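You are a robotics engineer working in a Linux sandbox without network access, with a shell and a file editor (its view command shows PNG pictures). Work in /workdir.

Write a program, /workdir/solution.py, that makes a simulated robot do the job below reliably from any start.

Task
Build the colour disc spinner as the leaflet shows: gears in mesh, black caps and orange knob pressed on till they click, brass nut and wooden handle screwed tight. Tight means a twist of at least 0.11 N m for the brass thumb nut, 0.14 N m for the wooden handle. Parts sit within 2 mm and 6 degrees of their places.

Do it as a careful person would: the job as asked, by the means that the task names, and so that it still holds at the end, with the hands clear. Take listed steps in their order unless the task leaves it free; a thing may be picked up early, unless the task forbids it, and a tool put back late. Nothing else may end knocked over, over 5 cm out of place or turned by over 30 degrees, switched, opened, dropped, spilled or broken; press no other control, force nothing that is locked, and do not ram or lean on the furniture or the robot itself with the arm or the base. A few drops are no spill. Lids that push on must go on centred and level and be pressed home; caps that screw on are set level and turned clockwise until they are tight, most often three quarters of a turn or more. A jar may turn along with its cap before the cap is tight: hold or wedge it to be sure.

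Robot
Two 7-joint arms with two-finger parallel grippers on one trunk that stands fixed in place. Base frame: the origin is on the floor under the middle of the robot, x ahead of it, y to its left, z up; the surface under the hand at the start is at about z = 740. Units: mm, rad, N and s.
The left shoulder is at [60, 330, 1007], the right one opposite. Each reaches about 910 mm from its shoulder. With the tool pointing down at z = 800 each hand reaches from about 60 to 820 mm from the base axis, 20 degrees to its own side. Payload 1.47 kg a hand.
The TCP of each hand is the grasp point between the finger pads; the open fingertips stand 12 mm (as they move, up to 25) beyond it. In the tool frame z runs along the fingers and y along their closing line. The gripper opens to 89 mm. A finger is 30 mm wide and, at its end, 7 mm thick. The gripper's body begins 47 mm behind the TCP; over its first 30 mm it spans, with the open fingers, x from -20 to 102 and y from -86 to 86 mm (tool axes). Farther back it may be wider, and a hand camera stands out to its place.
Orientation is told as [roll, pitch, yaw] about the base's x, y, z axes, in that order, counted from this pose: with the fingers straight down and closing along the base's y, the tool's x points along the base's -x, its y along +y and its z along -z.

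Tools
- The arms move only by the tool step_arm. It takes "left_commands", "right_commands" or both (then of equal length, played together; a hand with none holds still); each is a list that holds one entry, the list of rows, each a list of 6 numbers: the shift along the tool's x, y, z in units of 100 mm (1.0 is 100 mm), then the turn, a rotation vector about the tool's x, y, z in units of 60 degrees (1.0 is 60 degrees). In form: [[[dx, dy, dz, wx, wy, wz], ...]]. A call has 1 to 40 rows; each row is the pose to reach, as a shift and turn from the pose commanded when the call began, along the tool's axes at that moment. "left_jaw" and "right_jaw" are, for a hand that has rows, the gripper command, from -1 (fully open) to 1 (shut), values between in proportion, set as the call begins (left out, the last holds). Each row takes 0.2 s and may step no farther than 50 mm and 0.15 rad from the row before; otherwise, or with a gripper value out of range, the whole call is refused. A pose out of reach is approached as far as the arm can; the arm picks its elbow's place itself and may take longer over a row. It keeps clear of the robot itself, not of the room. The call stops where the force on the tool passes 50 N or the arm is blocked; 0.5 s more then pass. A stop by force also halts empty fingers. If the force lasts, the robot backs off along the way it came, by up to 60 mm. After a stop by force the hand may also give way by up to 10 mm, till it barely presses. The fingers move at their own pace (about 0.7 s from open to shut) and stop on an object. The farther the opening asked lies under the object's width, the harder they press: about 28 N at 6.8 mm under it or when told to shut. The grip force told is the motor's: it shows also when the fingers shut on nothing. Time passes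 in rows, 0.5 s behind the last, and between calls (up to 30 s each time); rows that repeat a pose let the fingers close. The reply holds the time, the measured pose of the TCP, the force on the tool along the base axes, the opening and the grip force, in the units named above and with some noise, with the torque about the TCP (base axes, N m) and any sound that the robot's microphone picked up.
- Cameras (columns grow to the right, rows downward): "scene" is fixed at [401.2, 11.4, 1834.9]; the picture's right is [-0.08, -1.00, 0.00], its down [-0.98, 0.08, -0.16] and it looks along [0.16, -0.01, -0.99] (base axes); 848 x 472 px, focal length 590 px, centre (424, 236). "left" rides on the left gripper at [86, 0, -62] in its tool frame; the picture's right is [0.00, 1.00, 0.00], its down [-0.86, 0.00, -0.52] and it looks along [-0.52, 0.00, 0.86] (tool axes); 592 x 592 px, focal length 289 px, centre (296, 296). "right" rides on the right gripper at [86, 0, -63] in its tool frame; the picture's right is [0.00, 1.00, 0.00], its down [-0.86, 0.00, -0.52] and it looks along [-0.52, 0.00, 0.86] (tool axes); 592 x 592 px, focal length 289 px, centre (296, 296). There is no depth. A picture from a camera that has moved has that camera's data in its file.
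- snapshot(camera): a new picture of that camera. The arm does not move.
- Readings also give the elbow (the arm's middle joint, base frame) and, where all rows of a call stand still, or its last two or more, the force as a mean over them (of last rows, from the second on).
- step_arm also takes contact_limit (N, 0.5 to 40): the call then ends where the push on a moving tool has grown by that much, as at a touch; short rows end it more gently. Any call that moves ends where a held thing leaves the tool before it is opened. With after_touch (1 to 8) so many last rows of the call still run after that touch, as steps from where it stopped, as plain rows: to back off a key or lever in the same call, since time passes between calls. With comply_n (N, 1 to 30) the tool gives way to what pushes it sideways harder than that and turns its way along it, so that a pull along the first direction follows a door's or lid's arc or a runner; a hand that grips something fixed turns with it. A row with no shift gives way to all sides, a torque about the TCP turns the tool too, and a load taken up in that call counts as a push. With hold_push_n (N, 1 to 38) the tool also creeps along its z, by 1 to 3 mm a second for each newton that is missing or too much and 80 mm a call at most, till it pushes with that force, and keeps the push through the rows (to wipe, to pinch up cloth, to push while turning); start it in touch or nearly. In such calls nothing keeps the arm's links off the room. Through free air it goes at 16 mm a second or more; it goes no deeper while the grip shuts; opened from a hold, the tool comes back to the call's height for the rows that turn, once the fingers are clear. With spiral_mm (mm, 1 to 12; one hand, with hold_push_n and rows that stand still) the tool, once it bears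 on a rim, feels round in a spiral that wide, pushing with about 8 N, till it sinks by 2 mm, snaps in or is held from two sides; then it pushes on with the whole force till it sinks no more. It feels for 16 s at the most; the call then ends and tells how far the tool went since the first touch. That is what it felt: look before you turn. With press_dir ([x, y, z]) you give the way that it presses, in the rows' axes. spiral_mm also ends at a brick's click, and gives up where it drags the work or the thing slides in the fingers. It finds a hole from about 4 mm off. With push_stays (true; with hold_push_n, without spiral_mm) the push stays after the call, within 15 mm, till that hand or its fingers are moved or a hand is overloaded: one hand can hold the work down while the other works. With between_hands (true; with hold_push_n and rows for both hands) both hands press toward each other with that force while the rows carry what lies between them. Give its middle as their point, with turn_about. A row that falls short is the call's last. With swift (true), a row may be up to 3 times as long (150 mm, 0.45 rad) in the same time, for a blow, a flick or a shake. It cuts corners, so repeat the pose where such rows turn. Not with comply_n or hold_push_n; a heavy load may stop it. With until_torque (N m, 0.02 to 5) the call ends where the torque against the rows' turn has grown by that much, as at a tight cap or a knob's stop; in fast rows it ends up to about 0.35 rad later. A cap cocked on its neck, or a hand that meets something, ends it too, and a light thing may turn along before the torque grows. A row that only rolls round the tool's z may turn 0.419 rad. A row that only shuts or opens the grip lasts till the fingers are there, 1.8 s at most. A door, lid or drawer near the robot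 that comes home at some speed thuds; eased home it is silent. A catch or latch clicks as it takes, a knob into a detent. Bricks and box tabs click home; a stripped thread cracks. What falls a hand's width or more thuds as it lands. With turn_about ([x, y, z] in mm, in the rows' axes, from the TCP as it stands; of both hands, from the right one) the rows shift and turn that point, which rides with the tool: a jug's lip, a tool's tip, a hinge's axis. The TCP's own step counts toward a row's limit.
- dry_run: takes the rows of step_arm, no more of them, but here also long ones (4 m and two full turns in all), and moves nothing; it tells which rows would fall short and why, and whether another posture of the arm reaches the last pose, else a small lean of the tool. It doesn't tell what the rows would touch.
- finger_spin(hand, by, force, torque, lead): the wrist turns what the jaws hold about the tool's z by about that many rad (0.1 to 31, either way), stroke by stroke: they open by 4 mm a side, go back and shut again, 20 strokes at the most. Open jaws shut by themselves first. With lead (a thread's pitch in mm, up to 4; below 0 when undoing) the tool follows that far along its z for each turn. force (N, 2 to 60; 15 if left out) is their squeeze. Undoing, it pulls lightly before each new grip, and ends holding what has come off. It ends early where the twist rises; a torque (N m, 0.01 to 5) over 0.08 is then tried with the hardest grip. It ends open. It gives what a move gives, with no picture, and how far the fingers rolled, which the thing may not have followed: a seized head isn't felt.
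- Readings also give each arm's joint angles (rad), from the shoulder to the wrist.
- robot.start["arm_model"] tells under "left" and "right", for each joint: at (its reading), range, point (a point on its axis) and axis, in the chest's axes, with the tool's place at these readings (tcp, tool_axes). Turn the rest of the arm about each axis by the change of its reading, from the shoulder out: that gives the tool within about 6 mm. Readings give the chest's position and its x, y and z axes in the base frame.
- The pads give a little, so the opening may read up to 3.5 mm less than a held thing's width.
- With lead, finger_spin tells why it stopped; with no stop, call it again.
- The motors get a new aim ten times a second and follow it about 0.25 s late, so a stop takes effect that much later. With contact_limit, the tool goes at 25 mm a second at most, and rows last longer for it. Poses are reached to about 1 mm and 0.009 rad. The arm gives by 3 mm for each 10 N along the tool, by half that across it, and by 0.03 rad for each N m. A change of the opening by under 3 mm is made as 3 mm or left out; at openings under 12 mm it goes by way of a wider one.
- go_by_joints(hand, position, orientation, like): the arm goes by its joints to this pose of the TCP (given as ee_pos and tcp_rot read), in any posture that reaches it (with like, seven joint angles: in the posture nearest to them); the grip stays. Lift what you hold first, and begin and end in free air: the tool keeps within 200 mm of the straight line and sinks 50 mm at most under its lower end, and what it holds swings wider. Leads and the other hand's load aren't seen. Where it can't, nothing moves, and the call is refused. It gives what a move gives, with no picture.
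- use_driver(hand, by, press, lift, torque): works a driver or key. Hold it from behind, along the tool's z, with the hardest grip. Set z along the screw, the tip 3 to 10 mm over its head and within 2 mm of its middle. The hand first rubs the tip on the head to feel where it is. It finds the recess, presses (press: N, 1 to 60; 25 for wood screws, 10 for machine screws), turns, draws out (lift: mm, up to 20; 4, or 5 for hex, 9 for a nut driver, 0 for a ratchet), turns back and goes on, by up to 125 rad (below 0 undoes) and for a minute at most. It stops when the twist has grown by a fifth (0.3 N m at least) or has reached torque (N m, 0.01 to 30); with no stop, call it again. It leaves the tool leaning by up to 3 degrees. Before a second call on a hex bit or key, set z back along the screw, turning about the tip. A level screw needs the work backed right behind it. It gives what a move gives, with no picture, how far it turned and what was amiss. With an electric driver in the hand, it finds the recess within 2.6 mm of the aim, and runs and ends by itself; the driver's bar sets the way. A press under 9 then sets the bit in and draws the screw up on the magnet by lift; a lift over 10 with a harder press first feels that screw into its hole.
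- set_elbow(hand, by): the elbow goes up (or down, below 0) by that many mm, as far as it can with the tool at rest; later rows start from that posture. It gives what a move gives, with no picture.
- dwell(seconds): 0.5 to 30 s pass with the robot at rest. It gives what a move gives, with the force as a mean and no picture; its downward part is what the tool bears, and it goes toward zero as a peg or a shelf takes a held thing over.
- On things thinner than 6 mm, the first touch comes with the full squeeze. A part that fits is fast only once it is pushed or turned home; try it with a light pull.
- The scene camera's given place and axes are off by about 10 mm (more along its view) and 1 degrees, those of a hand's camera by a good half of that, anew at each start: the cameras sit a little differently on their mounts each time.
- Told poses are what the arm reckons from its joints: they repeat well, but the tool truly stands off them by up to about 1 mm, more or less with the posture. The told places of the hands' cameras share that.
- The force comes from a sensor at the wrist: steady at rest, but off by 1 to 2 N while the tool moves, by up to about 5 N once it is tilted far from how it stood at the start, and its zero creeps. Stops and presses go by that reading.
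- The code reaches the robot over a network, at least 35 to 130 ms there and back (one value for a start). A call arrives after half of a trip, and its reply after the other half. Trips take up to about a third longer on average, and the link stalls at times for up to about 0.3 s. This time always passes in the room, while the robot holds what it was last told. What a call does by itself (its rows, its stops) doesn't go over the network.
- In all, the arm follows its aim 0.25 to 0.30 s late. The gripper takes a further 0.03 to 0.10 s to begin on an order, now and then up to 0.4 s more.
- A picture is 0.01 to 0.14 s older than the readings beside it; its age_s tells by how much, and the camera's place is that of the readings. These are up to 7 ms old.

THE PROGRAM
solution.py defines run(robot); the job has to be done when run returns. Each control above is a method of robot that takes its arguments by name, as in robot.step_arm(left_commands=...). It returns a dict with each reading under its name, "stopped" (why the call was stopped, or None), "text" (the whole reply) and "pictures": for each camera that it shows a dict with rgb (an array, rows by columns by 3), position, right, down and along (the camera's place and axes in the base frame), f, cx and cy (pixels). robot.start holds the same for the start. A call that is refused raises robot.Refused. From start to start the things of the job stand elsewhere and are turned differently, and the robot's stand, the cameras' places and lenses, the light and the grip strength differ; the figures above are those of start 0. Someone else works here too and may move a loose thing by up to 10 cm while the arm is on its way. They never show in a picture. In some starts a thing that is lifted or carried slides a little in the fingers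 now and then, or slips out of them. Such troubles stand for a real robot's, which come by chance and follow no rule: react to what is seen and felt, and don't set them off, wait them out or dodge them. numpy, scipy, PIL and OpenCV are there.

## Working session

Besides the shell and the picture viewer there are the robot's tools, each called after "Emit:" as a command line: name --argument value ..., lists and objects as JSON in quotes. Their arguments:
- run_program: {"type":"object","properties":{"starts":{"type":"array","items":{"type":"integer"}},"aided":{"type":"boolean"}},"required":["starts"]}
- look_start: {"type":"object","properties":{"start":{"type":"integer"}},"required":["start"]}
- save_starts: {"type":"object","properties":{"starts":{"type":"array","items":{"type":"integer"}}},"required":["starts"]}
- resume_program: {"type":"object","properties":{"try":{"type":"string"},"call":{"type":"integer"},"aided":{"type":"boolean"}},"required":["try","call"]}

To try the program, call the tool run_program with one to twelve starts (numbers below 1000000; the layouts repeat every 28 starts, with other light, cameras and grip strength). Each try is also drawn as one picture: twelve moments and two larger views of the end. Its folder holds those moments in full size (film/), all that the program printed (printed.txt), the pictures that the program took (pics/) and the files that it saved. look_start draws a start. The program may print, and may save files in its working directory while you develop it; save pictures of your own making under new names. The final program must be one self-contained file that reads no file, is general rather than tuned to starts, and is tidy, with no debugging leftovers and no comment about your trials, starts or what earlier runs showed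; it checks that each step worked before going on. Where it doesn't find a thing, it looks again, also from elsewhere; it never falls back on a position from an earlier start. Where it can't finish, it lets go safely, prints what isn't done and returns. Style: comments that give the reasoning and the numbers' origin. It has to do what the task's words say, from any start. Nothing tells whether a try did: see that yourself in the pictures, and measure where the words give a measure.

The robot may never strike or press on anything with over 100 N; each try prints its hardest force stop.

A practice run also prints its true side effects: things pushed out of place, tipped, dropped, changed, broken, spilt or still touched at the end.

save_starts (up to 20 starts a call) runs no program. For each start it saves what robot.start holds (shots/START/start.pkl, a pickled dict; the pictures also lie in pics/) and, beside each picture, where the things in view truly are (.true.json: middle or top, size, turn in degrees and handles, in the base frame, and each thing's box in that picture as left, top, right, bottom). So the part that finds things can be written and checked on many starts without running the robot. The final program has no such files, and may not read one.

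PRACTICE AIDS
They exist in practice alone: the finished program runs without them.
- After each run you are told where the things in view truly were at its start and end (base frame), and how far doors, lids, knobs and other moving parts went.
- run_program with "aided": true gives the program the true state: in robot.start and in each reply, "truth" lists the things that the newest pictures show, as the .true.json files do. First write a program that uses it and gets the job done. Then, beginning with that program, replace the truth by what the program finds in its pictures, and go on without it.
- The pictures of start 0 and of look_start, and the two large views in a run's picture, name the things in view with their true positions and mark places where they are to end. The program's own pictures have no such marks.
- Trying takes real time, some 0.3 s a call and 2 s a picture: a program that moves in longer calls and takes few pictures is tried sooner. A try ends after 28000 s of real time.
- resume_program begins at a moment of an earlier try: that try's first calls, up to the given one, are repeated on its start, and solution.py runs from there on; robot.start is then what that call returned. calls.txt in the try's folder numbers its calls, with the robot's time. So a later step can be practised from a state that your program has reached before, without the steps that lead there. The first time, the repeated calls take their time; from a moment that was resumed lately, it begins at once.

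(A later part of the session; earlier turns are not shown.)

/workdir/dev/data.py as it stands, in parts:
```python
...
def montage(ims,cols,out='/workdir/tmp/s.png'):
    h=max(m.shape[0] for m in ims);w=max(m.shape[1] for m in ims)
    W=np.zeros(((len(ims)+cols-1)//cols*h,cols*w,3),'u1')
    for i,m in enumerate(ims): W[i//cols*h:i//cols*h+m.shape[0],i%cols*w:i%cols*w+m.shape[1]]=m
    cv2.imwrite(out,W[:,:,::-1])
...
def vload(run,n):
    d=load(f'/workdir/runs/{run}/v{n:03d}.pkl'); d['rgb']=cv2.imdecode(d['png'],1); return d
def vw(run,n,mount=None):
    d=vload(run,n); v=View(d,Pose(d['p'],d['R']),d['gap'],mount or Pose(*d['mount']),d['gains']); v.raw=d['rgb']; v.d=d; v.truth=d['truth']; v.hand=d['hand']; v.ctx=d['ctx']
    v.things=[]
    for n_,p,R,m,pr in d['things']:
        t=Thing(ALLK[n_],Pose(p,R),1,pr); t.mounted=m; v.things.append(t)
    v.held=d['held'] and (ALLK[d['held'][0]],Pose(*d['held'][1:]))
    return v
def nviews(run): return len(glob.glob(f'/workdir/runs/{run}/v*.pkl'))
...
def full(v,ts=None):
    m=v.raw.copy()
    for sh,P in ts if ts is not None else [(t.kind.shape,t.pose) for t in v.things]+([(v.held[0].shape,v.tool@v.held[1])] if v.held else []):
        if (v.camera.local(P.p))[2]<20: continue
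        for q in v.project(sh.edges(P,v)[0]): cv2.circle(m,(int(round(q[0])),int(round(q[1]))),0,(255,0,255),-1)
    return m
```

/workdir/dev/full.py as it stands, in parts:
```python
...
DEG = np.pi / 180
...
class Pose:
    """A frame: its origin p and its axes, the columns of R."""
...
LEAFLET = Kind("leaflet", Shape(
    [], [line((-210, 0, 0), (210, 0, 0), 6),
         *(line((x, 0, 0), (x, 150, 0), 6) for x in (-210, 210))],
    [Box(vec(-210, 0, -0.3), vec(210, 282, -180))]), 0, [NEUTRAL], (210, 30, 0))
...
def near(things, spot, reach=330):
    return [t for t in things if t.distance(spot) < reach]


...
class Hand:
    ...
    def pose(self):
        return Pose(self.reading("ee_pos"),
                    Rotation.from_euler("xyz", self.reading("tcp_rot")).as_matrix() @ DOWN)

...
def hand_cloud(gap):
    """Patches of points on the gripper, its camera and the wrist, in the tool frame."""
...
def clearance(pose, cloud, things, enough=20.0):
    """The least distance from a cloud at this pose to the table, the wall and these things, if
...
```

Emit:
run_program --starts '[153,173,175,179,181,188,189,190,193]' --aided true

```text
start 153: the program ran to its end; ended at 969 s after 375 calls; force stops 0; side effects: none; picture: runs/031_start153/film.png
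truly, at the start (base frame, mm): spinner base middle [622.0, 86.0, 793.0], turned 11.0 degrees; short white spacer middle [616.0, 346.0, 761.0], turned 22.0 degrees; short white spacer middle [556.0, 327.0, 750.0], turned 89.0 degrees; tall grey spacer middle [593.0, 391.0, 766.0], turned 91.0 degrees; yellow double gear middle [728.0, 281.0, 771.0], turned -91.0 degrees; green pinion middle [618.0, 267.0, 787.0], turned -91.0 degrees; red crank gear middle [751.0, 393.0, 767.0], turned -1.0 degrees; rainbow disc middle [709.0, -173.0, 763.0], turned 4.0 degrees; black axle cap middle [606.0, -149.0, 763.0], turned 45.0 degrees; black axle cap middle [581.0, -190.0, 763.0], turned 178.0 degrees; orange crank knob middle [794.0, -282.0, 764.0], turned -155.0 degrees; brass thumb nut middle [614.0, -300.0, 763.0], turned -61.0 degrees; wooden handle middle [677.0, -269.0, 769.0], turned -14.0 degrees; gear parts board middle [678.0, 341.0, 748.0], turned -91.0 degrees; disc parts board middle [685.0, -198.0, 748.0], turned -87.0 degrees
truly, at the end (base frame, mm): spinner base middle [400.0, 0.0, 793.0], turned 90.0 degrees; short white spacer middle [399.0, 82.0, 767.0], turned -13.0 degrees; yellow double gear middle [400.0, 28.0, 787.0], turned -102.0 degrees; green pinion middle [399.0, 82.0, 803.0], turned -90.0 degrees; red crank gear middle [400.0, -35.0, 793.0], turned 10.0 degrees; rainbow disc middle [399.0, 82.0, 827.0], turned 0.0 degrees; black axle cap middle [400.0, 28.0, 810.0], turned 124.0 degrees; black axle cap middle [400.0, -35.0, 810.0], turned -115.0 degrees; orange crank knob middle [369.0, -41.0, 805.0], turned 93.0 degrees; brass thumb nut middle [399.0, 82.0, 843.0], turned -28.0 degrees; wooden handle middle [400.0, -122.0, 800.0],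 turned -38.0 degrees; gear parts board middle [678.0, 341.0, 748.0], turned -91.0 degrees; disc parts board middle [685.0, -198.0, 748.0], turned -87.0 degrees; blue cloth middle [661.0, -458.0, 766.0], its own corners [[783.0, -455.0, 745.0], [675.0, -495.0, 745.0], [540.0, -485.0, 764.0], [673.0, -465.0, 792.0]], 20% lying open; grey tray middle [685.0, -485.0, 752.0], turned -180.0 degrees
The spinner is built.

start 173: the program ran to its end; ended at 1102 s after 443 calls; force stops 0; side effects: none; picture: runs/031_start173/film.png
truly, at the start (base frame, mm): spinner base middle [557.0, -93.0, 793.0], turned -3.0 degrees; short white spacer middle [623.0, 191.0, 761.0], turned -104.0 degrees; short white spacer middle [555.0, 193.0, 761.0], turned -149.0 degrees; tall grey spacer middle [760.0, 106.0, 750.0], turned -89.0 degrees; yellow double gear middle [669.0, 80.0, 769.0], turned 85.0 degrees; green pinion middle [560.0, 289.0, 787.0], turned 79.0 degrees; red crank gear middle [664.0, 283.0, 767.0], turned 76.0 degrees; rainbow disc middle [675.0, -336.0, 763.0], turned -83.0 degrees; black axle cap middle [559.0, -340.0, 763.0], turned 158.0 degrees; black axle cap middle [556.0, -224.0, 747.0], turned -72.0 degrees; orange crank knob middle [667.0, -432.0, 764.0], turned 144.0 degrees; brass thumb nut middle [710.0, -417.0, 763.0], turned -150.0 degrees; wooden handle middle [746.0, -481.0, 769.0], turned 39.0 degrees; gear parts board middle [632.0, 203.0, 748.0], turned -90.0 degrees; disc parts board middle [640.0, -380.0, 748.0], turned -83.0 degrees
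truly, at the end (base frame, mm): spinner base middle [382.0, 0.0, 793.0], turned 90.0 degrees; short white spacer middle [382.0, 83.0, 767.0], turned -120.0 degrees; yellow double gear middle [382.0, 29.0, 787.0], turned -45.0 degrees; green pinion middle [381.0, 83.0, 803.0], turned -25.0 degrees; red crank gear middle [383.0, -35.0, 793.0], turned -1.0 degrees; rainbow disc middle [381.0, 82.0, 827.0], turned 65.0 degrees; black axle cap middle [382.0, 29.0, 810.0], turned -109.0 degrees; black axle cap middle [382.0, -35.0, 810.0], turned 39.0 degrees; orange crank knob middle [351.0, -34.0, 805.0], turned -36.0 degrees; brass thumb nut middle [381.0, 83.0, 843.0], turned -106.0 degrees; wooden handle middle [383.0, -122.0, 800.0], turned -38.0 degrees; gear parts board middle [632.0, 203.0, 748.0], turned -90.0 degrees; disc parts board middle [640.0, -380.0, 748.0], turned -83.0 degrees; orange t-shirt middle [645.0, 455.0, 746.0], its own corners (two of the hem, then the upper outer ends) [[811.0, 579.0, 742.0], [478.0, 579.0, 742.0], [576.0, 476.0, 745.0], [713.0, 472.0, 745.0]], the middle of its top edge [645.0, 555.0, 746.0], 49% lying open; blue cloth middle [611.0, -608.0, 766.0], its own corners [[733.0, -605.0, 745.0], [626.0, -645.0, 745.0], [490.0, -635.0, 764.0], [623.0, -615.0, 792.0]], 20% lying open
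green pinion on the long axle: it catches 3 mm over its place
black cap on the first axle: the right hand was stopped on its way: stopped in row 30 (right hand): the held thing left the tool; the commanded pose is now the measured one
The spinner is built.

start 175: the program ran to its end; ended at 1313 s after 531 calls; force stops 0; side effects: none; picture: runs/031_start175/film.png
truly, at the start (base frame, mm): spinner base middle [618.0, -5.0, 793.0], turned -154.0 degrees; short white spacer middle [655.0, 324.0, 761.0], turned 14.0 degrees; short white spacer middle [822.0, 206.0, 745.0], turned -129.0 degrees; tall grey spacer middle [628.0, 409.0, 766.0], turned 100.0 degrees; yellow double gear middle [697.0, 219.0, 771.0], turned -100.0 degrees; green pinion middle [528.0, 413.0, 755.0], turned 88.0 degrees; red crank gear middle [755.0, 382.0, 767.0], turned 96.0 degrees; rainbow disc middle [764.0, -226.0, 763.0], turned -178.0 degrees; black axle cap middle [695.0, -366.0, 763.0], turned 176.0 degrees; black axle cap middle [596.0, -420.0, 749.0], turned 7.0 degrees; orange crank knob middle [689.0, -425.0, 748.0], turned -86.0 degrees; brass thumb nut middle [592.0, -326.0, 763.0], turned 51.0 degrees; wooden handle middle [779.0, -331.0, 769.0], turned -165.0 degrees; gear parts board middle [685.0, 300.0, 748.0], turned -94.0 degrees
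truly, at the end (base frame, mm): spinner base middle [398.0, -2.0, 793.0], turned 91.0 degrees; short white spacer middle [396.0, 80.0, 767.0], turned 126.0 degrees; yellow double gear middle [398.0, 26.0, 787.0], turned -114.0 degrees; green pinion middle [396.0, 80.0, 803.0], turned 84.0 degrees; red crank gear middle [399.0, -37.0, 793.0], turned -8.0 degrees; rainbow disc middle [396.0, 80.0, 827.0], turned -97.0 degrees; black axle cap middle [397.0, 26.0, 810.0], turned -75.0 degrees; black axle cap middle [398.0, -37.0, 810.0], turned 174.0 degrees; orange crank knob middle [367.0, -32.0, 805.0], turned -170.0 degrees; brass thumb nut middle [396.0, 81.0, 843.0], turned 115.0 degrees; wooden handle middle [400.0, -124.0, 800.0], turned -173.0 degrees; disc parts board middle [680.0, -288.0, 748.0], turned -90.0 degrees; gear parts board middle [685.0, 300.0, 748.0], turned -94.0 degrees; blue cloth middle [661.0, -526.0, 766.0], its own corners [[782.0, -528.0, 745.0], [673.0, -564.0, 745.0], [538.0, -547.0, 764.0], [672.0, -534.0, 792.0]], 20% lying open; grey tray middle [684.0, -554.0, 752.0], turned 177.0 degrees; orange t-shirt middle [695.0, 555.0, 746.0], its own corners (two of the hem, then the upper outer ends) [[861.0, 679.0, 742.0], [528.0, 679.0, 742.0], [626.0, 576.0, 745.0], [763.0, 572.0, 745.0]], the middle of its top edge [695.0, 655.0, 746.0], 49% lying open
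short white spacer on the long axle: the fingers met something 9 mm short of the grasp
short white spacer on the long axle: the fingers met something 10 mm short of the grasp
short white spacer on the long axle: the fingers met something 8 mm short of the grasp
short white spacer on the long axle: the fingers met something 7 mm short of the grasp
short white spacer on the long axle: what looks like it at [821. 206. 745.] can't be taken
short white spacer on the long axle: the fingers met something 6 mm short of the grasp
The spinner is built.

start 179: the program ran to its end; ended at 1437 s after 608 calls; force stops 0; side effects: none; picture: runs/031_start179/film.png
truly, at the start (base frame, mm): spinner base middle [650.0, 43.0, 793.0], turned -168.0 degrees; short white spacer middle [651.0, 313.0, 761.0], turned -87.0 degrees; short white spacer middle [549.0, 190.0, 745.0], turned 10.0 degrees; tall grey spacer middle [707.0, 358.0, 766.0], turned 160.0 degrees; yellow double gear middle [713.0, 217.0, 771.0], turned 17.0 degrees; green pinion middle [531.0, 402.0, 756.0], turned -98.0 degrees; red crank gear middle [786.0, 334.0, 767.0], turned 160.0 degrees; rainbow disc middle [615.0, -165.0, 762.0], turned -58.0 degrees; black axle cap middle [723.0, -416.0, 747.0], turned 83.0 degrees; black axle cap middle [836.0, -242.0, 749.0], turned -172.0 degrees; orange crank knob middle [728.0, -340.0, 764.0], turned -18.0 degrees; brass thumb nut middle [619.0, -313.0, 763.0], turned 116.0 degrees; wooden handle middle [493.0, -378.0, 753.0], turned 48.0 degrees; disc parts board middle [678.0, -277.0, 748.0], turned -83.0 degrees; gear parts board middle [694.0, 283.0, 748.0], turned -97.0 degrees
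truly, at the end (base frame, mm): spinner base middle [397.0, -1.0, 793.0], turned 90.0 degrees; short white spacer middle [397.0, 82.0, 767.0], turned -173.0 degrees; yellow double gear middle [397.0, 28.0, 787.0], turned -29.0 degrees; green pinion middle [397.0, 82.0, 803.0], turned -87.0 degrees; red crank gear middle [398.0, -36.0, 793.0], turned -7.0 degrees; rainbow disc middle [397.0, 81.0, 827.0], turned 93.0 degrees; black axle cap middle [397.0, -36.0, 810.0], turned 13.0 degrees; black axle cap middle [397.0, 28.0, 810.0], turned -47.0 degrees; orange crank knob middle [366.0, -32.0, 805.0], turned 70.0 degrees; brass thumb nut middle [397.0, 82.0, 843.0], turned 180.0 degrees; wooden handle middle [398.0, -123.0, 800.0], turned 149.0 degrees; disc parts board middle [678.0, -277.0, 748.0], turned -83.0 degrees; gear parts board middle [694.0, 283.0, 748.0], turned -97.0 degrees; blue cloth middle [661.0, -508.0, 766.0], its own corners [[783.0, -505.0, 745.0], [676.0, -545.0, 745.0], [540.0, -535.0, 764.0], [673.0, -515.0, 792.0]], 20% lying open; grey tray middle [685.0, -535.0, 752.0], turned -180.0 degrees; orange t-shirt middle [695.0, 555.0, 746.0], its own corners (two of the hem, then the upper outer ends) [[861.0, 679.0, 742.0], [528.0, 679.0, 742.0], [626.0, 576.0, 745.0], [763.0, 572.0, 745.0]], the middle of its top edge [695.0, 655.0, 746.0], 49% lying open
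short white spacer on the middle axle: the left hand was stopped on its way: stopped in row 13 (left hand): the held thing left the tool; the commanded pose is now the measured one
green pinion on the long axle: the left hand was stopped on its way: stopped in row 6 (left hand): the held thing left the tool; the commanded pose is now the measured one
green pinion on the long axle: it slipped out of the fingers
red crank gear on the first axle: it has slid by 7 mm in the fingers
The spinner is built.

start 181: the program ran to its end; ended at 924 s after 377 calls; force stops 0; side effects: none; picture: runs/031_start181/film.png
truly, at the start (base frame, mm): spinner base middle [622.0, 86.0, 793.0], turned 11.0 degrees; short white spacer middle [616.0, 346.0, 761.0], turned 22.0 degrees; short white spacer middle [556.0, 327.0, 750.0], turned 89.0 degrees; tall grey spacer middle [593.0, 391.0, 766.0], turned 91.0 degrees; yellow double gear middle [728.0, 281.0, 771.0], turned -91.0 degrees; green pinion middle [618.0, 267.0, 787.0], turned -91.0 degrees; red crank gear middle [751.0, 393.0, 767.0], turned -1.0 degrees; rainbow disc middle [709.0, -173.0, 763.0], turned 4.0 degrees; black axle cap middle [606.0, -149.0, 763.0], turned 45.0 degrees; black axle cap middle [581.0, -190.0, 763.0], turned 178.0 degrees; orange crank knob middle [794.0, -282.0, 764.0], turned -155.0 degrees; brass thumb nut middle [614.0, -300.0, 763.0], turned -61.0 degrees; wooden handle middle [677.0, -269.0, 769.0], turned -14.0 degrees; blue cloth middle [661.0, -458.0, 766.0], its own corners [[783.0, -455.0, 745.0], [675.0, -495.0, 745.0], [540.0, -485.0, 764.0], [673.0, -465.0, 792.0]], 20% lying open; grey tray middle [685.0, -485.0, 752.0], turned -180.0 degrees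; gear parts board middle [678.0, 341.0, 748.0], turned -91.0 degrees
truly, at the end (base frame, mm): spinner base middle [399.0, -1.0, 793.0], turned 90.0 degrees; short white spacer middle [399.0, 82.0, 767.0], turned 16.0 degrees; yellow double gear middle [399.0, 28.0, 787.0], turned -139.0 degrees; green pinion middle [398.0, 82.0, 803.0], turned -139.0 degrees; red crank gear middle [400.0, -36.0, 793.0], turned 1.0 degrees; rainbow disc middle [398.0, 82.0, 827.0], turned 41.0 degrees; black axle cap middle [399.0, 28.0, 810.0], turned 122.0 degrees; black axle cap middle [399.0, -36.0, 810.0], turned -115.0 degrees; orange crank knob middle [368.0, -36.0, 805.0], turned -37.0 degrees; brass thumb nut middle [399.0, 82.0, 843.0], turned 15.0 degrees; wooden handle middle [400.0, -123.0, 800.0], turned -99.0 degrees; gear parts board middle [678.0, 341.0, 748.0], turned -91.0 degrees; disc parts board middle [685.0, -198.0, 748.0], turned -87.0 degrees; blue cloth middle [661.0, -458.0, 766.0], its own corners [[783.0, -455.0, 745.0], [675.0, -495.0, 745.0], [540.0, -485.0, 764.0], [673.0, -465.0, 792.0]], 20% lying open; grey tray middle [685.0, -485.0, 752.0], turned -180.0 degrees
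The spinner is built.

start 188: the program ran to its end; ended at 985 s after 360 calls; force stops 0; side effects: none; picture: runs/031_start188/film.png
truly, at the start (base frame, mm): spinner base middle [549.0, -50.0, 793.0], turned -101.0 degrees; short white spacer middle [581.0, 379.0, 745.0], turned -144.0 degrees; short white spacer middle [484.0, 178.0, 745.0], turned -3.0 degrees; tall grey spacer middle [486.0, 333.0, 750.0], turned 72.0 degrees; yellow double gear middle [680.0, 178.0, 771.0], turned -90.0 degrees; green pinion middle [548.0, 247.0, 787.0], turned -70.0 degrees; red crank gear middle [664.0, 314.0, 767.0], turned -64.0 degrees; rainbow disc middle [707.0, -285.0, 763.0], turned -90.0 degrees; black axle cap middle [672.0, -376.0, 763.0], turned -162.0 degrees; black axle cap middle [609.0, -363.0, 763.0], turned 80.0 degrees; orange crank knob middle [476.0, -374.0, 748.0], turned -20.0 degrees; brass thumb nut middle [592.0, -440.0, 763.0], turned -50.0 degrees; wooden handle middle [724.0, -410.0, 769.0], turned 93.0 degrees; gear parts board middle [630.0, 238.0, 748.0], turned -90.0 degrees; blue cloth middle [611.0, -558.0, 766.0], its own corners [[733.0, -555.0, 745.0], [626.0, -595.0, 745.0], [490.0, -585.0, 764.0], [623.0, -565.0, 792.0]], 20% lying open; grey tray middle [635.0, -585.0, 752.0], turned -180.0 degrees
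truly, at the end (base frame, mm): spinner base middle [383.0, 0.0, 793.0], turned 90.0 degrees; short white spacer middle [383.0, 82.0, 767.0], turned -91.0 degrees; yellow double gear middle [383.0, 28.0, 787.0], turned -172.0 degrees; green pinion middle [383.0, 82.0, 803.0], turned -162.0 degrees; red crank gear middle [383.0, -35.0, 793.0], turned -10.0 degrees; rainbow disc middle [383.0, 82.0, 827.0], turned 18.0 degrees; black axle cap middle [383.0, 28.0, 810.0], turned -54.0 degrees; black axle cap middle [383.0, -35.0, 810.0], turned 161.0 degrees; orange crank knob middle [352.0, -29.0, 805.0], turned 134.0 degrees; brass thumb nut middle [383.0, 83.0, 843.0], turned -16.0 degrees; wooden handle middle [383.0, -122.0, 800.0], turned -59.0 degrees; gear parts board middle [630.0, 238.0, 748.0], turned -90.0 degrees; disc parts board middle [630.0, -338.0, 748.0], turned -90.0 degrees; orange t-shirt middle [645.0, 505.0, 746.0], its own corners (two of the hem, then the upper outer ends) [[811.0, 629.0, 742.0], [478.0, 629.0, 742.0], [576.0, 526.0, 745.0], [713.0, 522.0, 745.0]], the middle of its top edge [645.0, 605.0, 746.0], 49% lying open; blue cloth middle [611.0, -558.0, 766.0], its own corners [[733.0, -555.0, 745.0], [626.0, -595.0, 745.0], [490.0, -585.0, 764.0], [623.0, -565.0, 792.0]], 20% lying open; grey tray middle [635.0, -585.0, 752.0], turned -180.0 degrees
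The spinner is built.

start 189: the program ran to its end; ended at 1370 s after 550 calls; force stops 0; side effects: none; picture: runs/031_start189/film.png
truly, at the start (base frame, mm): spinner base middle [544.0, -48.0, 793.0], turned -54.0 degrees; short white spacer middle [545.0, 340.0, 761.0], turned 85.0 degrees; short white spacer middle [526.0, 290.0, 761.0], turned -154.0 degrees; tall grey spacer middle [607.0, 382.0, 750.0], turned 16.0 degrees; yellow double gear middle [680.0, 178.0, 771.0], turned -90.0 degrees; green pinion middle [543.0, 154.0, 787.0], turned -22.0 degrees; red crank gear middle [715.0, 327.0, 767.0], turned 50.0 degrees; rainbow disc middle [707.0, -295.0, 763.0], turned -98.0 degrees; black axle cap middle [558.0, -404.0, 763.0], turned -64.0 degrees; black axle cap middle [620.0, -377.0, 763.0], turned -168.0 degrees; orange crank knob middle [540.0, -301.0, 764.0], turned -45.0 degrees; brass thumb nut middle [691.0, -419.0, 763.0], turned -165.0 degrees; wooden handle middle [847.0, -426.0, 753.0], turned 155.0 degrees; gear parts board middle [630.0, 238.0, 748.0], turned -90.0 degrees; disc parts board middle [630.0, -338.0, 748.0], turned -90.0 degrees; orange t-shirt middle [645.0, 505.0, 746.0], its own corners (two of the hem, then the upper outer ends) [[811.0, 629.0, 742.0], [478.0, 629.0, 742.0], [576.0, 526.0, 745.0], [713.0, 522.0, 745.0]], the middle of its top edge [645.0, 605.0, 746.0], 49% lying open
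truly, at the end (base frame, mm): spinner base middle [385.0, 0.0, 793.0], turned 90.0 degrees; short white spacer middle [385.0, 82.0, 767.0], turned 19.0 degrees; yellow double gear middle [385.0, 28.0, 787.0], turned -34.0 degrees; green pinion middle [384.0, 82.0, 803.0], turned -81.0 degrees; red crank gear middle [385.0, -35.0, 793.0], turned 177.0 degrees; rainbow disc middle [384.0, 83.0, 827.0], turned 10.0 degrees; black axle cap middle [385.0, -35.0, 810.0], turned 78.0 degrees; black axle cap middle [385.0, 28.0, 810.0], turned -54.0 degrees; orange crank knob middle [417.0, -37.0, 805.0], turned -60.0 degrees; brass thumb nut middle [385.0, 83.0, 843.0], turned -57.0 degrees; wooden handle middle [386.0, -122.0, 800.0], turned -155.0 degrees; gear parts board middle [630.0, 238.0, 748.0], turned -90.0 degrees; disc parts board middle [630.0, -338.0, 748.0], turned -90.0 degrees; orange t-shirt middle [645.0, 505.0, 746.0], its own corners (two of the hem, then the upper outer ends) [[811.0, 629.0, 742.0], [478.0, 629.0, 742.0], [576.0, 526.0, 745.0], [713.0, 522.0, 745.0]], the middle of its top edge [645.0, 605.0, 746.0], 49% lying open; blue cloth middle [611.0, -558.0, 766.0], its own corners [[733.0, -555.0, 745.0], [626.0, -595.0, 745.0], [490.0, -585.0, 764.0], [623.0, -565.0, 792.0]], 20% lying open; grey tray middle [635.0, -585.0, 752.0], turned -180.0 degrees
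wooden handle on the stud: the right hand was stopped on its way: stopped in row 17 (right hand): the held thing left the tool; the commanded pose is now the measured one
green pinion on the long axle: it isn't at [542. 154. 787.]
orange knob on the crank pin: it slipped out of the fingers
The spinner is built.

start 190: the program ran to its end; ended at 939 s after 368 calls; force stops 0; side effects: none; picture: runs/031_start190/film.png
truly, at the start (base frame, mm): spinner base middle [545.0, -72.0, 793.0], turned -156.0 degrees; short white spacer middle [522.0, 259.0, 761.0], turned 112.0 degrees; short white spacer middle [749.0, 179.0, 750.0], turned -78.0 degrees; tall grey spacer middle [540.0, 219.0, 766.0], turned -27.0 degrees; yellow double gear middle [680.0, 144.0, 771.0], turned -87.0 degrees; green pinion middle [571.0, 124.0, 787.0], turned -87.0 degrees; red crank gear middle [741.0, 272.0, 765.0], turned -89.0 degrees; rainbow disc middle [687.0, -317.0, 763.0], turned -97.0 degrees; black axle cap middle [731.0, -431.0, 763.0], turned -55.0 degrees; black axle cap middle [637.0, -457.0, 763.0], turned 128.0 degrees; orange crank knob middle [540.0, -316.0, 764.0], turned -139.0 degrees; brass thumb nut middle [530.0, -372.0, 763.0], turned -174.0 degrees; wooden handle middle [573.0, -438.0, 769.0], turned 154.0 degrees; disc parts board middle [642.0, -351.0, 748.0], turned -97.0 degrees; gear parts board middle [627.0, 202.0, 748.0], turned -87.0 degrees; blue cloth middle [611.0, -608.0, 766.0], its own corners [[733.0, -605.0, 745.0], [626.0, -645.0, 745.0], [490.0, -635.0, 764.0], [623.0, -615.0, 792.0]], 20% lying open
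truly, at the end (base frame, mm): spinner base middle [386.0, 0.0, 793.0], turned 90.0 degrees; short white spacer middle [386.0, 83.0, 767.0], turned -151.0 degrees; yellow double gear middle [386.0, 28.0, 787.0], turned -52.0 degrees; green pinion middle [387.0, 82.0, 803.0], turned -80.0 degrees; red crank gear middle [386.0, -35.0, 793.0], turned -176.0 degrees; rainbow disc middle [387.0, 82.0, 827.0], turned 100.0 degrees; black axle cap middle [386.0, 28.0, 810.0], turned 51.0 degrees; black axle cap middle [386.0, -35.0, 810.0], turned -151.0 degrees; orange crank knob middle [418.0, -33.0, 805.0], turned -154.0 degrees; brass thumb nut middle [386.0, 82.0, 843.0], turned -126.0 degrees; wooden handle middle [386.0, -122.0, 800.0], turned 171.0 degrees; gear parts board middle [627.0, 202.0, 748.0], turned -87.0 degrees; disc parts board middle [642.0, -351.0, 748.0], turned -97.0 degrees; orange t-shirt middle [645.0, 455.0, 746.0], its own corners (two of the hem, then the upper outer ends) [[811.0, 579.0, 742.0], [478.0, 579.0, 742.0], [576.0, 476.0, 745.0], [713.0, 472.0, 745.0]], the middle of its top edge [645.0, 555.0, 746.0], 49% lying open; blue cloth middle [611.0, -608.0, 766.0], its own corners [[733.0, -605.0, 745.0], [626.0, -645.0, 745.0], [490.0, -635.0, 764.0], [623.0, -615.0, 792.0]], 20% lying open
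The spinner is built.

start 193: the program ran to its end; ended at 1013 s after 399 calls; force stops 0; side effects: none; picture: runs/031_start193/film.png
truly, at the start (base frame, mm): spinner base middle [610.0, -48.0, 793.0], turned 20.0 degrees; short white spacer middle [633.0, 163.0, 761.0], turned 70.0 degrees; short white spacer middle [678.0, 158.0, 761.0], turned 127.0 degrees; tall grey spacer middle [654.0, 272.0, 766.0], turned -64.0 degrees; yellow double gear middle [744.0, 215.0, 771.0], turned 97.0 degrees; green pinion middle [516.0, 247.0, 756.0], turned -93.0 degrees; red crank gear middle [735.0, 321.0, 767.0], turned -87.0 degrees; rainbow disc middle [749.0, -249.0, 763.0], turned 1.0 degrees; black axle cap middle [487.0, -212.0, 749.0], turned -55.0 degrees; black axle cap middle [588.0, -376.0, 763.0], turned -110.0 degrees; orange crank knob middle [558.0, -302.0, 748.0], turned 14.0 degrees; brass thumb nut middle [582.0, -432.0, 763.0], turned -78.0 degrees; wooden handle middle [747.0, -384.0, 769.0], turned -117.0 degrees; gear parts board middle [693.0, 263.0, 748.0], turned -87.0 degrees; disc parts board middle [680.0, -338.0, 748.0], turned -90.0 degrees
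truly, at the end (base frame, mm): spinner base middle [399.0, 1.0, 793.0], turned 90.0 degrees; short white spacer middle [400.0, 83.0, 767.0], turned 71.0 degrees; yellow double gear middle [399.0, 29.0, 787.0], turned 61.0 degrees; green pinion middle [400.0, 84.0, 803.0], turned -3.0 degrees; red crank gear middle [399.0, -34.0, 793.0], turned -174.0 degrees; rainbow disc middle [400.0, 84.0, 827.0], turned 87.0 degrees; black axle cap middle [399.0, -34.0, 810.0], turned 153.0 degrees; black axle cap middle [400.0, 29.0, 810.0], turned -17.0 degrees; orange crank knob middle [431.0, -31.0, 805.0], turned -146.0 degrees; brass thumb nut middle [400.0, 83.0, 843.0], turned -35.0 degrees; wooden handle middle [399.0, -121.0, 800.0], turned -23.0 degrees; disc parts board middle [680.0, -338.0, 748.0], turned -90.0 degrees; gear parts board middle [693.0, 263.0, 748.0], turned -87.0 degrees; orange t-shirt middle [695.0, 505.0, 746.0], its own corners (two of the hem, then the upper outer ends) [[861.0, 629.0, 742.0], [528.0, 629.0, 742.0], [626.0, 526.0, 745.0], [763.0, 522.0, 745.0]], the middle of its top edge [695.0, 605.0, 746.0], 49% lying open; blue cloth middle [661.0, -558.0, 766.0], its own corners [[783.0, -555.0, 745.0], [676.0, -595.0, 745.0], [540.0, -585.0, 764.0], [673.0, -565.0, 792.0]], 20% lying open
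The spinner is built.
```

```bash
cd /workdir; grep -n 'attempt ====' runs/031_start175/log.txt | sed -n 5,6p; awk '/attempt =========== short white spacer on the long/{f=1} /attempt =========== yellow/{f=0} f' runs/031_start175/log.txt | grep -E 'inspect|take|TOUCH|survey $|stage|aim_at' | grep -v 'view' | cut -c1-215 | head -50
```

```text
212:[ 354.6 #139] attempt =========== short white spacer on the long axle
396:[ 594.7 #257] attempt =========== yellow double gear on the middle axle
[ 354.6 #139] inspect short white spacer [820.46 205.49 744.59] tilt 0 az -160 yaw 0.0 s=0.62
[ 363.9 #143]   -> inspect short white spacer [821.46 205.71 744.99] tilt 0 az -9 yaw 0.0 s=0.63| true d=[-0.54 -0.29 -0.01] tilt 180 yaw -129.0 foot 740.0 cpu 0.6
[ 363.9 #143] take left [811.7  208.32 768.57] off-vertical 55 grip [-17.6    0.    24.68] slant [ 0.82  0.   -0.57] lean -55 cost 16.8 gap 34
[ 371.5 #147]       step l 9 {'contact_limit': 5} [813.2 208.4 777.6] [ -0.1  54.8 165.1] gap 33.7 F [-0.1  0.2  0.8] q [ 0.1  1.   0.1  1.6 -0.3 -0.4  0.1] E [ 312. 1112.] TOUCH 
[ 371.5 #147]   !! take the fingers met something 9 mm short of the grasp
[ 373.8 #148] inspect short white spacer [821.46 205.71 744.99] tilt 0 az -9 yaw 0.0 s=0.63
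[ 381.5 #152]   -> inspect short white spacer [821.53 205.81 745.02] tilt 0 az -84 yaw -0.0 s=0.63| true d=[-0.47 -0.19  0.02] tilt 180 yaw -129.0 foot 740.0 cpu 0.5
[ 381.5 #152] take left [811.75 208.4  768.6 ] off-vertical 55 grip [-17.6    0.    24.68] slant [ 0.82  0.   -0.57] lean -55 cost 16.8 gap 34
[ 389.0 #156]       step l 9 {'contact_limit': 5} [812.  208.8 778.1] [ -0.5  54.6 164.4] gap 33.7 F [0.  0.4 0.9] q [ 0.3  1.1 -0.4  1.5 -0.7 -0.5  0.9] E [ 267. 1099.] TOUCH 
[ 389.0 #156]   !! take the fingers met something 10 mm short of the grasp
[ 391.6 #157] inspect short white spacer [821.53 205.81 745.02] tilt 0 az -84 yaw -0.0 s=0.63
[ 405.4 #163]   -> inspect short white spacer [821.28 205.34 744.97] tilt 0 az -94 yaw -0.0 s=0.63| true d=[-0.72 -0.66 -0.03] tilt 180 yaw -129.0 foot 740.0 cpu 0.6
[ 405.4 #163] take left [811.49 207.92 768.54] off-vertical 55 grip [-17.6    0.    24.68] slant [ 0.82  0.   -0.57] lean -55 cost 16.8 gap 34
[ 413.0 #167]       step l 9 {'contact_limit': 5} [811.9 207.3 776.7] [ -0.5  54.8 164.6] gap 33.7 F [0.  0.5 1. ] q [ 0.3  1.1 -0.4  1.5 -0.7 -0.5  0.9] E [ 263. 1096.] TOUCH 
[ 413.0 #167]   !! take the fingers met something 8 mm short of the grasp
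[ 415.3 #168] inspect short white spacer [821.28 205.34 744.97] tilt 0 az -94 yaw -0.0 s=0.63
[ 429.4 #174]   -> inspect short white spacer [821.41 205.74 745.07] tilt 0 az -53 yaw -0.0 s=0.62| true d=[-0.59 -0.26  0.07] tilt 180 yaw -129.0 foot 740.0 cpu 0.7
[ 429.4 #174] take left [811.65 208.33 768.66] off-vertical 55 grip [-17.6    0.    24.68] slant [ 0.82  0.   -0.57] lean -55 cost 16.8 gap 34
[ 437.5 #178]       step l 9 {'contact_limit': 5} [811.3 207.5 776.1] [ -0.3  54.9 164.9] gap 34.4 F [0.1 0.6 0.8] q [ 0.3  1.1 -0.5  1.5 -0.7 -0.5  0.9] E [ 261. 1096.] TOUCH 
[ 437.5 #178]   !! take the fingers met something 7 mm short of the grasp
[ 439.8 #179] survey 
[ 478.1 #210]   -> survey 
[ 478.1 #210] inspect short white spacer [820.56 204.82 745.02] tilt 0 az -169 yaw 0.0 s=0.47
[ 510.4 #216]   -> inspect short white spacer [821.57 205.58 744.99] tilt 0 az 17 yaw 0.0 s=0.64| true d=[-0.43 -0.42 -0.01] tilt 180 yaw -129.0 foot 740.0 cpu 0.6
[ 510.4 #216] take left [811.83 208.22 768.58] off-vertical 55 grip [-17.6    0.    24.68] slant [ 0.82  0.   -0.57] lean -55 cost 16.8 gap 34
[ 518.2 #220]       step l 9 {'contact_limit': 5} [812.1 208.6 774.3] [  0.2  55.  165.1] gap 33.7 F [0.4 0.4 0.8] q [-0.   1.   0.2  1.6 -0.1 -0.4 -0.2] E [ 327. 1109.] TOUCH 
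[ 518.2 #220]   !! take the fingers met something 6 mm short of the grasp
[ 520.4 #221] inspect short white spacer [821.57 205.58 744.99] tilt 0 az 17 yaw 0.0 s=0.64
[ 529.4 #225]   -> inspect short white spacer [821.07 205.36 744.97] tilt 0 az -119 yaw -0.0 s=0.65| true d=[-0.93 -0.64 -0.03] tilt 180 yaw -129.0 foot 740.0 cpu 0.5
[ 529.4 #225] take left [811.26 207.93 768.53] off-vertical 55 grip [-17.6    0.    24.68] slant [ 0.82  0.   -0.57] lean -55 cost 16.8 gap 34
[ 539.8 #231] stage {}
[ 549.5 #233]       step l 15 {'contact_limit': 3} [372.  269.2 771.9] [ 0.1 55.  80.1] gap 19.3 F [-0.3 -2.   1.5] q [-1.9  1.6  1.3  2.5 -0.8  1.1 -1.5] E [625. 995.] TOUCH 
[ 551.6 #235] inspect short white spacer [370.28 259.63 745.06] tilt 0 az -7 yaw 80.0 s=0.65
[ 569.4 #242]   -> inspect short white spacer [370.02 259.38 744.93] tilt 0 az -10 yaw 0.0 s=0.65| true d=[ 0.02  0.38 -0.07] tilt 180 yaw 148.0 foot 740.0 cpu 0.5
[ 569.4 #242] take left [370.08 259.37 766.75] off-vertical 0 grip [ 0.    0.   26.82] slant [ 0.  0. -1.] lean None cost 3.5 gap 34
[ 579.5 #248] aim_at yaw 144 grip [ 0.3   0.   26.87] [0. 0.] 180.0 pin [398.97  80.66 845.09]
[ 581.8 #250]   -> aim_at grip [ 0.49 -0.09 27.04] [0. 0.] -180.0 pin [399.41  81.62 845.95] base yaw 90.19| true d=[ 0.4   0.24 -0.04] tilt 180 yaw 127.0 foot 859.0 cpu 0.2
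```

```bash
cd /workdir; cat src/60_grasp.py src/55_room.py
```

```text
# ---------------------------------------------------------------------------------------------
# Choosing how to take a part
# ---------------------------------------------------------------------------------------------

LEANS = -70 * DEG, 35 * DEG      # beyond these, the gripper's body or the camera nears the table


class Hold:
    """How a part sits between the pads, and what can be done with it so.
    grip: the part's pose in the tool frame. lean: the hand's lean to set it down at; None if it
    can go straight onto the base. cost: 10 for each time it is still to be set down, and less
    than that for a poor hold."""

    def __init__(self, grip, width, lean, cost):
        self.grip, self.width, self.lean, self.cost = grip, width, lean, cost
        self.tries = 0

    def give_up(self):
        """The part is to be set down on the table, upright unless it was to be turned anyway."""
        if self.lean is None:
            slant = np.arctan2(self.grip.axis[0], -self.grip.axis[2])
            self.lean = np.clip(-slant, *LEANS)


def set_down(kind, grip, width, slant):
    """The lean at which to set down a part whose top points slant away from the tool's back,
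    toward the camera, and the cost of that. None if no lean will do."""
    topples = np.arctan2(kind.footprint[1], kind.height / 2)    # the tilt at which it falls over
    lying = kind.tilts[1] * DEG if len(kind.tilts) > 1 else np.nan
    share = 0.6 if kind.deck else 0.4    # let go within this share of that, it settles on its face
    for tilt, times in ((0, 1), (lying, 2), (-lying, 2), (np.pi, 3)):
        lean = np.clip(wrap(tilt - slant), *LEANS)
        askew, up = abs(wrap(tilt - slant - lean)), attitude(0, lean)[2]
        if (askew < share * (np.pi / 2 - topples if times == 2 else topples)
                and (fingertips(width) @ up).min() > (grip @ kind.shape.hull @ up).min() + 1):
            return lean, 10 * times + 8 * askew
    return None


def fingertips(gap):
    return np.array([(x, s * (gap / 2 + y), pad_end(gap) + 0.8)
                     for x in (-16, 0, 16) for y in (0, 7.5) for s in (1, -1)])


def on_pad(points, width):
    """How far points lie within the pad's outline, whose corners are cut off."""
    x, depth = np.abs(points[..., 0]), pad_end(width) - points[..., 2]
    return np.minimum(np.minimum(15 - x, depth), (depth + 12 - x) / np.sqrt(2))


PAD_PLACES = [(x, depth) for x in (0, -4, 4, -8, 8, -11, 11, -13.5, 13.5)
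              for depth in (0.5, 1.5, 2.5, 3.5, 5, 6.5, 8, 10, 12)]


@cache
def side_holds(kind, section, degrees):
    """Holds on a round section of a part, with its axis at this slant in the plane of the pads."""
    (width, low, high), slant, holds = section, degrees * DEG, []
    R, length = turn(-Y * slant) @ DOWN, min(high - low, 24)
    for middle in np.unique(np.linspace(low + length / 2, high - length / 2, 3)):
        for x, depth in PAD_PLACES:
            grip = Pose(vec(x, 0, pad_end(width) - depth) - R[:, 2] * middle, R)
            within = on_pad(grip @ (np.arange(low + 0.5, high)[:, None] * UP), width)
            contact = np.clip(within / 4, 0, 1).sum()       # mm of line; its outer 4 mm count less
            if contact < 3 or within.max() < 2.4:
                continue
            cost = 20 / min(contact, 20) + abs(x) / 10 + 2 * (middle < kind.height / 3)
            # A part that is screwed on has to lie on the tool's axis.
            if (degrees == 0 and middle - depth - 0.8 > kind.grip_from + 1.5
                    and abs(x) <= (0 if kind in (HANDLE, NUT) else 8)):
                holds.append(Hold(grip, width, None, cost + abs(x) / 4 - middle / 30))
            elif way := set_down(kind, grip, width, slant):
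                holds.append(Hold(grip, width, way[0], cost + way[1]))
    return holds


def end_holds(kind, lean):
    """Holds on a lying part's two ends."""
    R, holds = turn(-X * np.pi / 2), []
    for x, depth in PAD_PLACES:
        middle = vec(x, 0, pad_end(kind.height) - depth)
        within, up = on_pad(middle, kind.height), attitude(0, lean)[2]
        foot = middle @ up - kind.grip_width / 2
        if within > 1 and (fingertips(kind.height) @ up).min() > foot + 1:
            grip = Pose(middle - R @ kind.middle, R)
            holds.append(Hold(grip, kind.height, lean, 22 + 6 / min(within, 6)))
    return holds


def ways_to_take(part):
    """(tool pose, hold) for all the ways in which the hand could come at a part from above."""
    kind, poses = part.kind, [part.pose]
    if kind in (WHITE, GREY):                               # either end may go first
        poses.append(part.pose.turned(np.pi * part.pose.R[:, 0], part.middle))
    for pose in poses:
        standing = abs(pose.axis[2]) > 0.9
        level = unit(np.cross(pose.axis, X if standing else UP))
        for spin in range(0, 360, 15) if standing else [*range(-30, 31, 15), *range(150, 211, 15)]:
            closing = turn(pose.axis * spin * DEG) @ level
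            frame = Pose(pose.p, np.c_[np.cross(closing, pose.axis), closing, pose.axis])
            for degrees in range(-175, 181, 5):
                R = frame.R @ DOWN @ turn(Y * degrees * DEG)
                if R[2, 2] < -np.cos(56 * DEG):
                    yield from ((Pose(frame.p - R @ h.grip.p, R), h) for section in kind.sections
                                for h in side_holds(kind, section, degrees))
    if not kind.period and abs(part.pose.axis[2]) < 0.75:
        for pose in (part.pose, part.pose.turned(np.pi * part.pose.R[:, 0], part.middle)):
            down = unit(pose.axis[2] * pose.axis - UP)
            for lean in np.arange(-45, 31, 15) * DEG:
                R = np.c_[np.cross(pose.axis, down), pose.axis, down] @ turn(Y * -lean)
                yield from ((Pose(pose.p - R @ h.grip.p, R), h) for h in end_holds(kind, lean))


def retreat(pose):
    """The way up that runs between the pads."""
    closing = pose.R[:, 1]
    return unit(UP - closing * closing[2])


def repeats(pose, failed):
    """How many of the failed tool poses lie within 40 mm and 22 degrees of this one."""
    return sum(norm(p.p - pose.p) < 40 and np.trace(p.R.T @ pose.R) > 2.85 for p in failed)


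def choose_grasp(hand, part, things, failed=()):
    """The best (tool pose, hold, opening) to take a part with, or None. failed: tool poses that
    did not work."""
    ways = list(ways_to_take(part))
    close, around = near(things, part.middle, 70), near(things, part.middle)
    if not ways:
        return None
    tips = np.array([pose @ fingertips(hold.width + 6) for pose, hold in ways])
    free = np.min([tips[..., 2] - TABLE] + [t.distance(tips) for t in close], (0, 2)) > 0.6
    ranked = []
    for pose, hold in (way for way, ok in zip(ways, free) if ok):
        cost = hold.cost + 4 * angle_between(pose.axis, -UP) ** 2 + 6 * abs(pose.R[2, 1])
        cost += 8 * repeats(pose, failed)
        ranked.append((cost, pose, hold))
    best, least = None, np.inf
    for cost, pose, hold in sorted(ranked, key=lambda r: r[0]):
        if cost > least:
            break
        back = retreat(pose)
        if not (hand.reaches(pose) and hand.reaches(pose.shifted(45 * back))
                and clearance(pose, hand_cloud(hold.width + 2), around, 1) > 0.6):
            continue
        for gap in (min(hold.width + extra, WIDE) for extra in (14, 10, 6)):
            # Heights are well known, so the fingers may come near what is below them.
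            room = clearance(pose, hand_cloud(gap), around, 1)
            if room > 0.6:
                room = min(clearance(pose.shifted(d * back), hand_cloud(gap), around, 5)
                           for d in (4.5, 15, 30, 45))
            total = cost + 0.4 * (5 - room) ** 2 + max(hand.strain(pose)[1] - 120 * DEG, 0)
            if room > 1.2 and total < least:
                best, least = (pose, hold, gap), total
    return best


# ---------------------------------------------------------------------------------------------
# Keeping clear of things
# ---------------------------------------------------------------------------------------------

WALL = -690.0                    # the wall at the table's right end can be as near as y = -700


def skin(low, high, spacing):
    """Points all over a box's faces."""
    ticks = [np.linspace(a, b, int(np.ceil((b - a) / spacing)) + 1) for a, b in zip(low, high)]
    points = np.stack(np.meshgrid(*ticks), -1).reshape(-1, 3)
    return points[((points == low) | (points == high)).any(1)]


@cache
def hand_cloud(gap):
    """Patches of points on the gripper, its camera and the wrist, in the tool frame."""
    boxes = gripper_boxes(gap)
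    cloud = [skin(low, high, 4 if high[2] > -10 else 7 if low[2] > -60 else 12)
             for low, high in zip(boxes.low, boxes.high)]
    return cloud + [skin(vec(38, -25, -115), vec(106, 25, -47), 10),
                    skin(vec(-48, -48, -300), vec(48, 48, -160), 16)]


def part_cloud(kind, grip):
    """The same for a part that is held at the pose grip in the tool frame."""
    if kind is BASE:
        return [grip @ skin(vec(x, -60, 0), vec(x + 58, 60, PLATE), 10)
                for x in range(-145, 145, 58)]
    return [grip @ kind.shape.hull]


def clearance(pose, cloud, things, enough=20.0):
    """The least distance from a cloud at this pose to the table, the wall and these things, if
    it is under enough."""
    patches = [pose @ points for points in cloud]
    low, high = np.array([p.min(0) for p in patches]), np.array([p.max(0) for p in patches])
    least = min(enough, low[:, 2].min() - TABLE, low[:, 1].min() - WALL)
    for thing in things:
        for i in np.flatnonzero(thing.distance((low + high) / 2) - norm(high - low) / 2 < least):
            least = min(least, thing.distance(patches[i]).min())
    return least


def lowest(pose, cloud):
    """How high the lowest point of a cloud at this pose is over the table."""
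    return min((pose @ points)[:, 2].min() for points in cloud) - TABLE


def route(hand, goal, cloud, things, floor):
    """A path through free air: straight if that is clear, else up, over and down, as low as may
    be, and drawing back from the leaflet to turn. A long way is flown at least floor mm over the
    table. None if there is no path."""
    start, wrist = hand.aim, hand.reading("joint angles")[6]
    margin = min(clearance(p, cloud, things, 13) for p in (start, goal)) - 1
    way = flat(goal.p - start.p)
    up, over = (p.shifted(UP * max(floor - lowest(p, cloud), 0) * (norm(way) > 80))
                for p in (start, goal))
    # Where the hand begins and ends its turn, counted from these two poses.
    detours = [(0 * X, 0 * X), (way, 0 * X), (0 * X, -way)]
    detours += [(-a * back * X, -b * back * X)
                for back in (70, 150) for a, b in ((1, 0), (0, 1), (1, 1))]
    # At the end of its reach the arm can't rise straight, and has to draw back as it goes up.
    corners = (up, over), (start, goal)
    for rise, ends, detour in product((0, 25, 55, 100, 160, 230), corners, detours):
        level = min(up.p[2], over.p[2]) + rise
        first, last = (Pose(at_height(p.p + by, max(p.p[2], level)), p.R)
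                       for p, by in zip((up, over), detour))
        stops = [start, ends[0], first, last, ends[1], goal]
        legs = [(a, b, wrist if a is first else None) for a, b in zip(stops, stops[1:])
                if a is first or norm(a.p - b.p) > 1]
        fine = [p for a, b, w in legs for p in hand.path(a, b, 15, w)]
        if (all(hand.strain(p)[0] < max(644, hand.strain(start)[0] + 1) for p in fine)
                and all(clearance(p, cloud, near(things, p.p), margin) >= margin for p in fine)):
            # The arm lags by a row and would cut corners, so it rests for a row at each.
            return [p for a, b, w in legs
                    for p in hand.path(a, b, 30 if w is None else 48, w) + [b]]
    return None
```

```bash
cd /workdir; awk '/attempt =========== short white spacer on the long/{f=1} /attempt =========== yellow/{f=0} f' runs/031_start175/log.txt | grep -E 'view.*take' | cut -c1-60; cat > tmp/w2.py <<'E'
from data import *
import re
r='031_start175'
ns=[n for n in range(nviews(r)) if vload(r,n)['ctx']=='take' and vload(r,n)['p'][0]>780 and vload(r,n)['p'][1]>0 and vload(r,n)['call']<240]
print(ns)
ims=[]
for n in (ns[0],ns[-1]):
    v=vw(r,n); ims.append(full(v)[::-1,::-1].copy())
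    L=[t for t in v.things if t.kind is LEAFLET][0]; print(L.pose.p,L.pose.yaw/DEG)
    P=Pose([811.7,208.3,777.6],v.tool.R)
    print([(t.kind.name,round(clearance(P,hand_cloud(34),[t],40),1)) for t in near(v.things,P.p)])
montage(ims,2)
E
dev/py tmp/w2.py
```

```text
[ 367.9 #145]       view 39 take
[ 385.5 #154]       view 42 take
[ 409.4 #165]       view 45 take
[ 433.5 #176]       view 48 take
[ 514.5 #218]       view 64 take
[ 533.4 #227]       view 67 take
[ 573.2 #244]       view 70 take
[39, 42, 45, 48, 64, 67]
[833.67   1.09 740.  ] -90.0450131370542
[('board', np.float64(10.4)), ('leaflet', np.float64(6.9)), ('shirt', np.float64(10.4)), ('red crank gear', np.float64(10.4)), ('yellow double gear', np.float64(10.4)), ('green pinion', np.float64(10.4)), ('short white spacer', np.float64(7.1))]
[832.5    0.23 740.  ] -89.92046342634906
[('board', np.float64(10.3)), ('leaflet', np.float64(7.0)), ('shirt', np.float64(10.3)), ('red crank gear', np.float64(10.3)), ('yellow double gear', np.float64(10.3)), ('green pinion', np.float64(10.3)), ('short white spacer', np.float64(6.6))]
```

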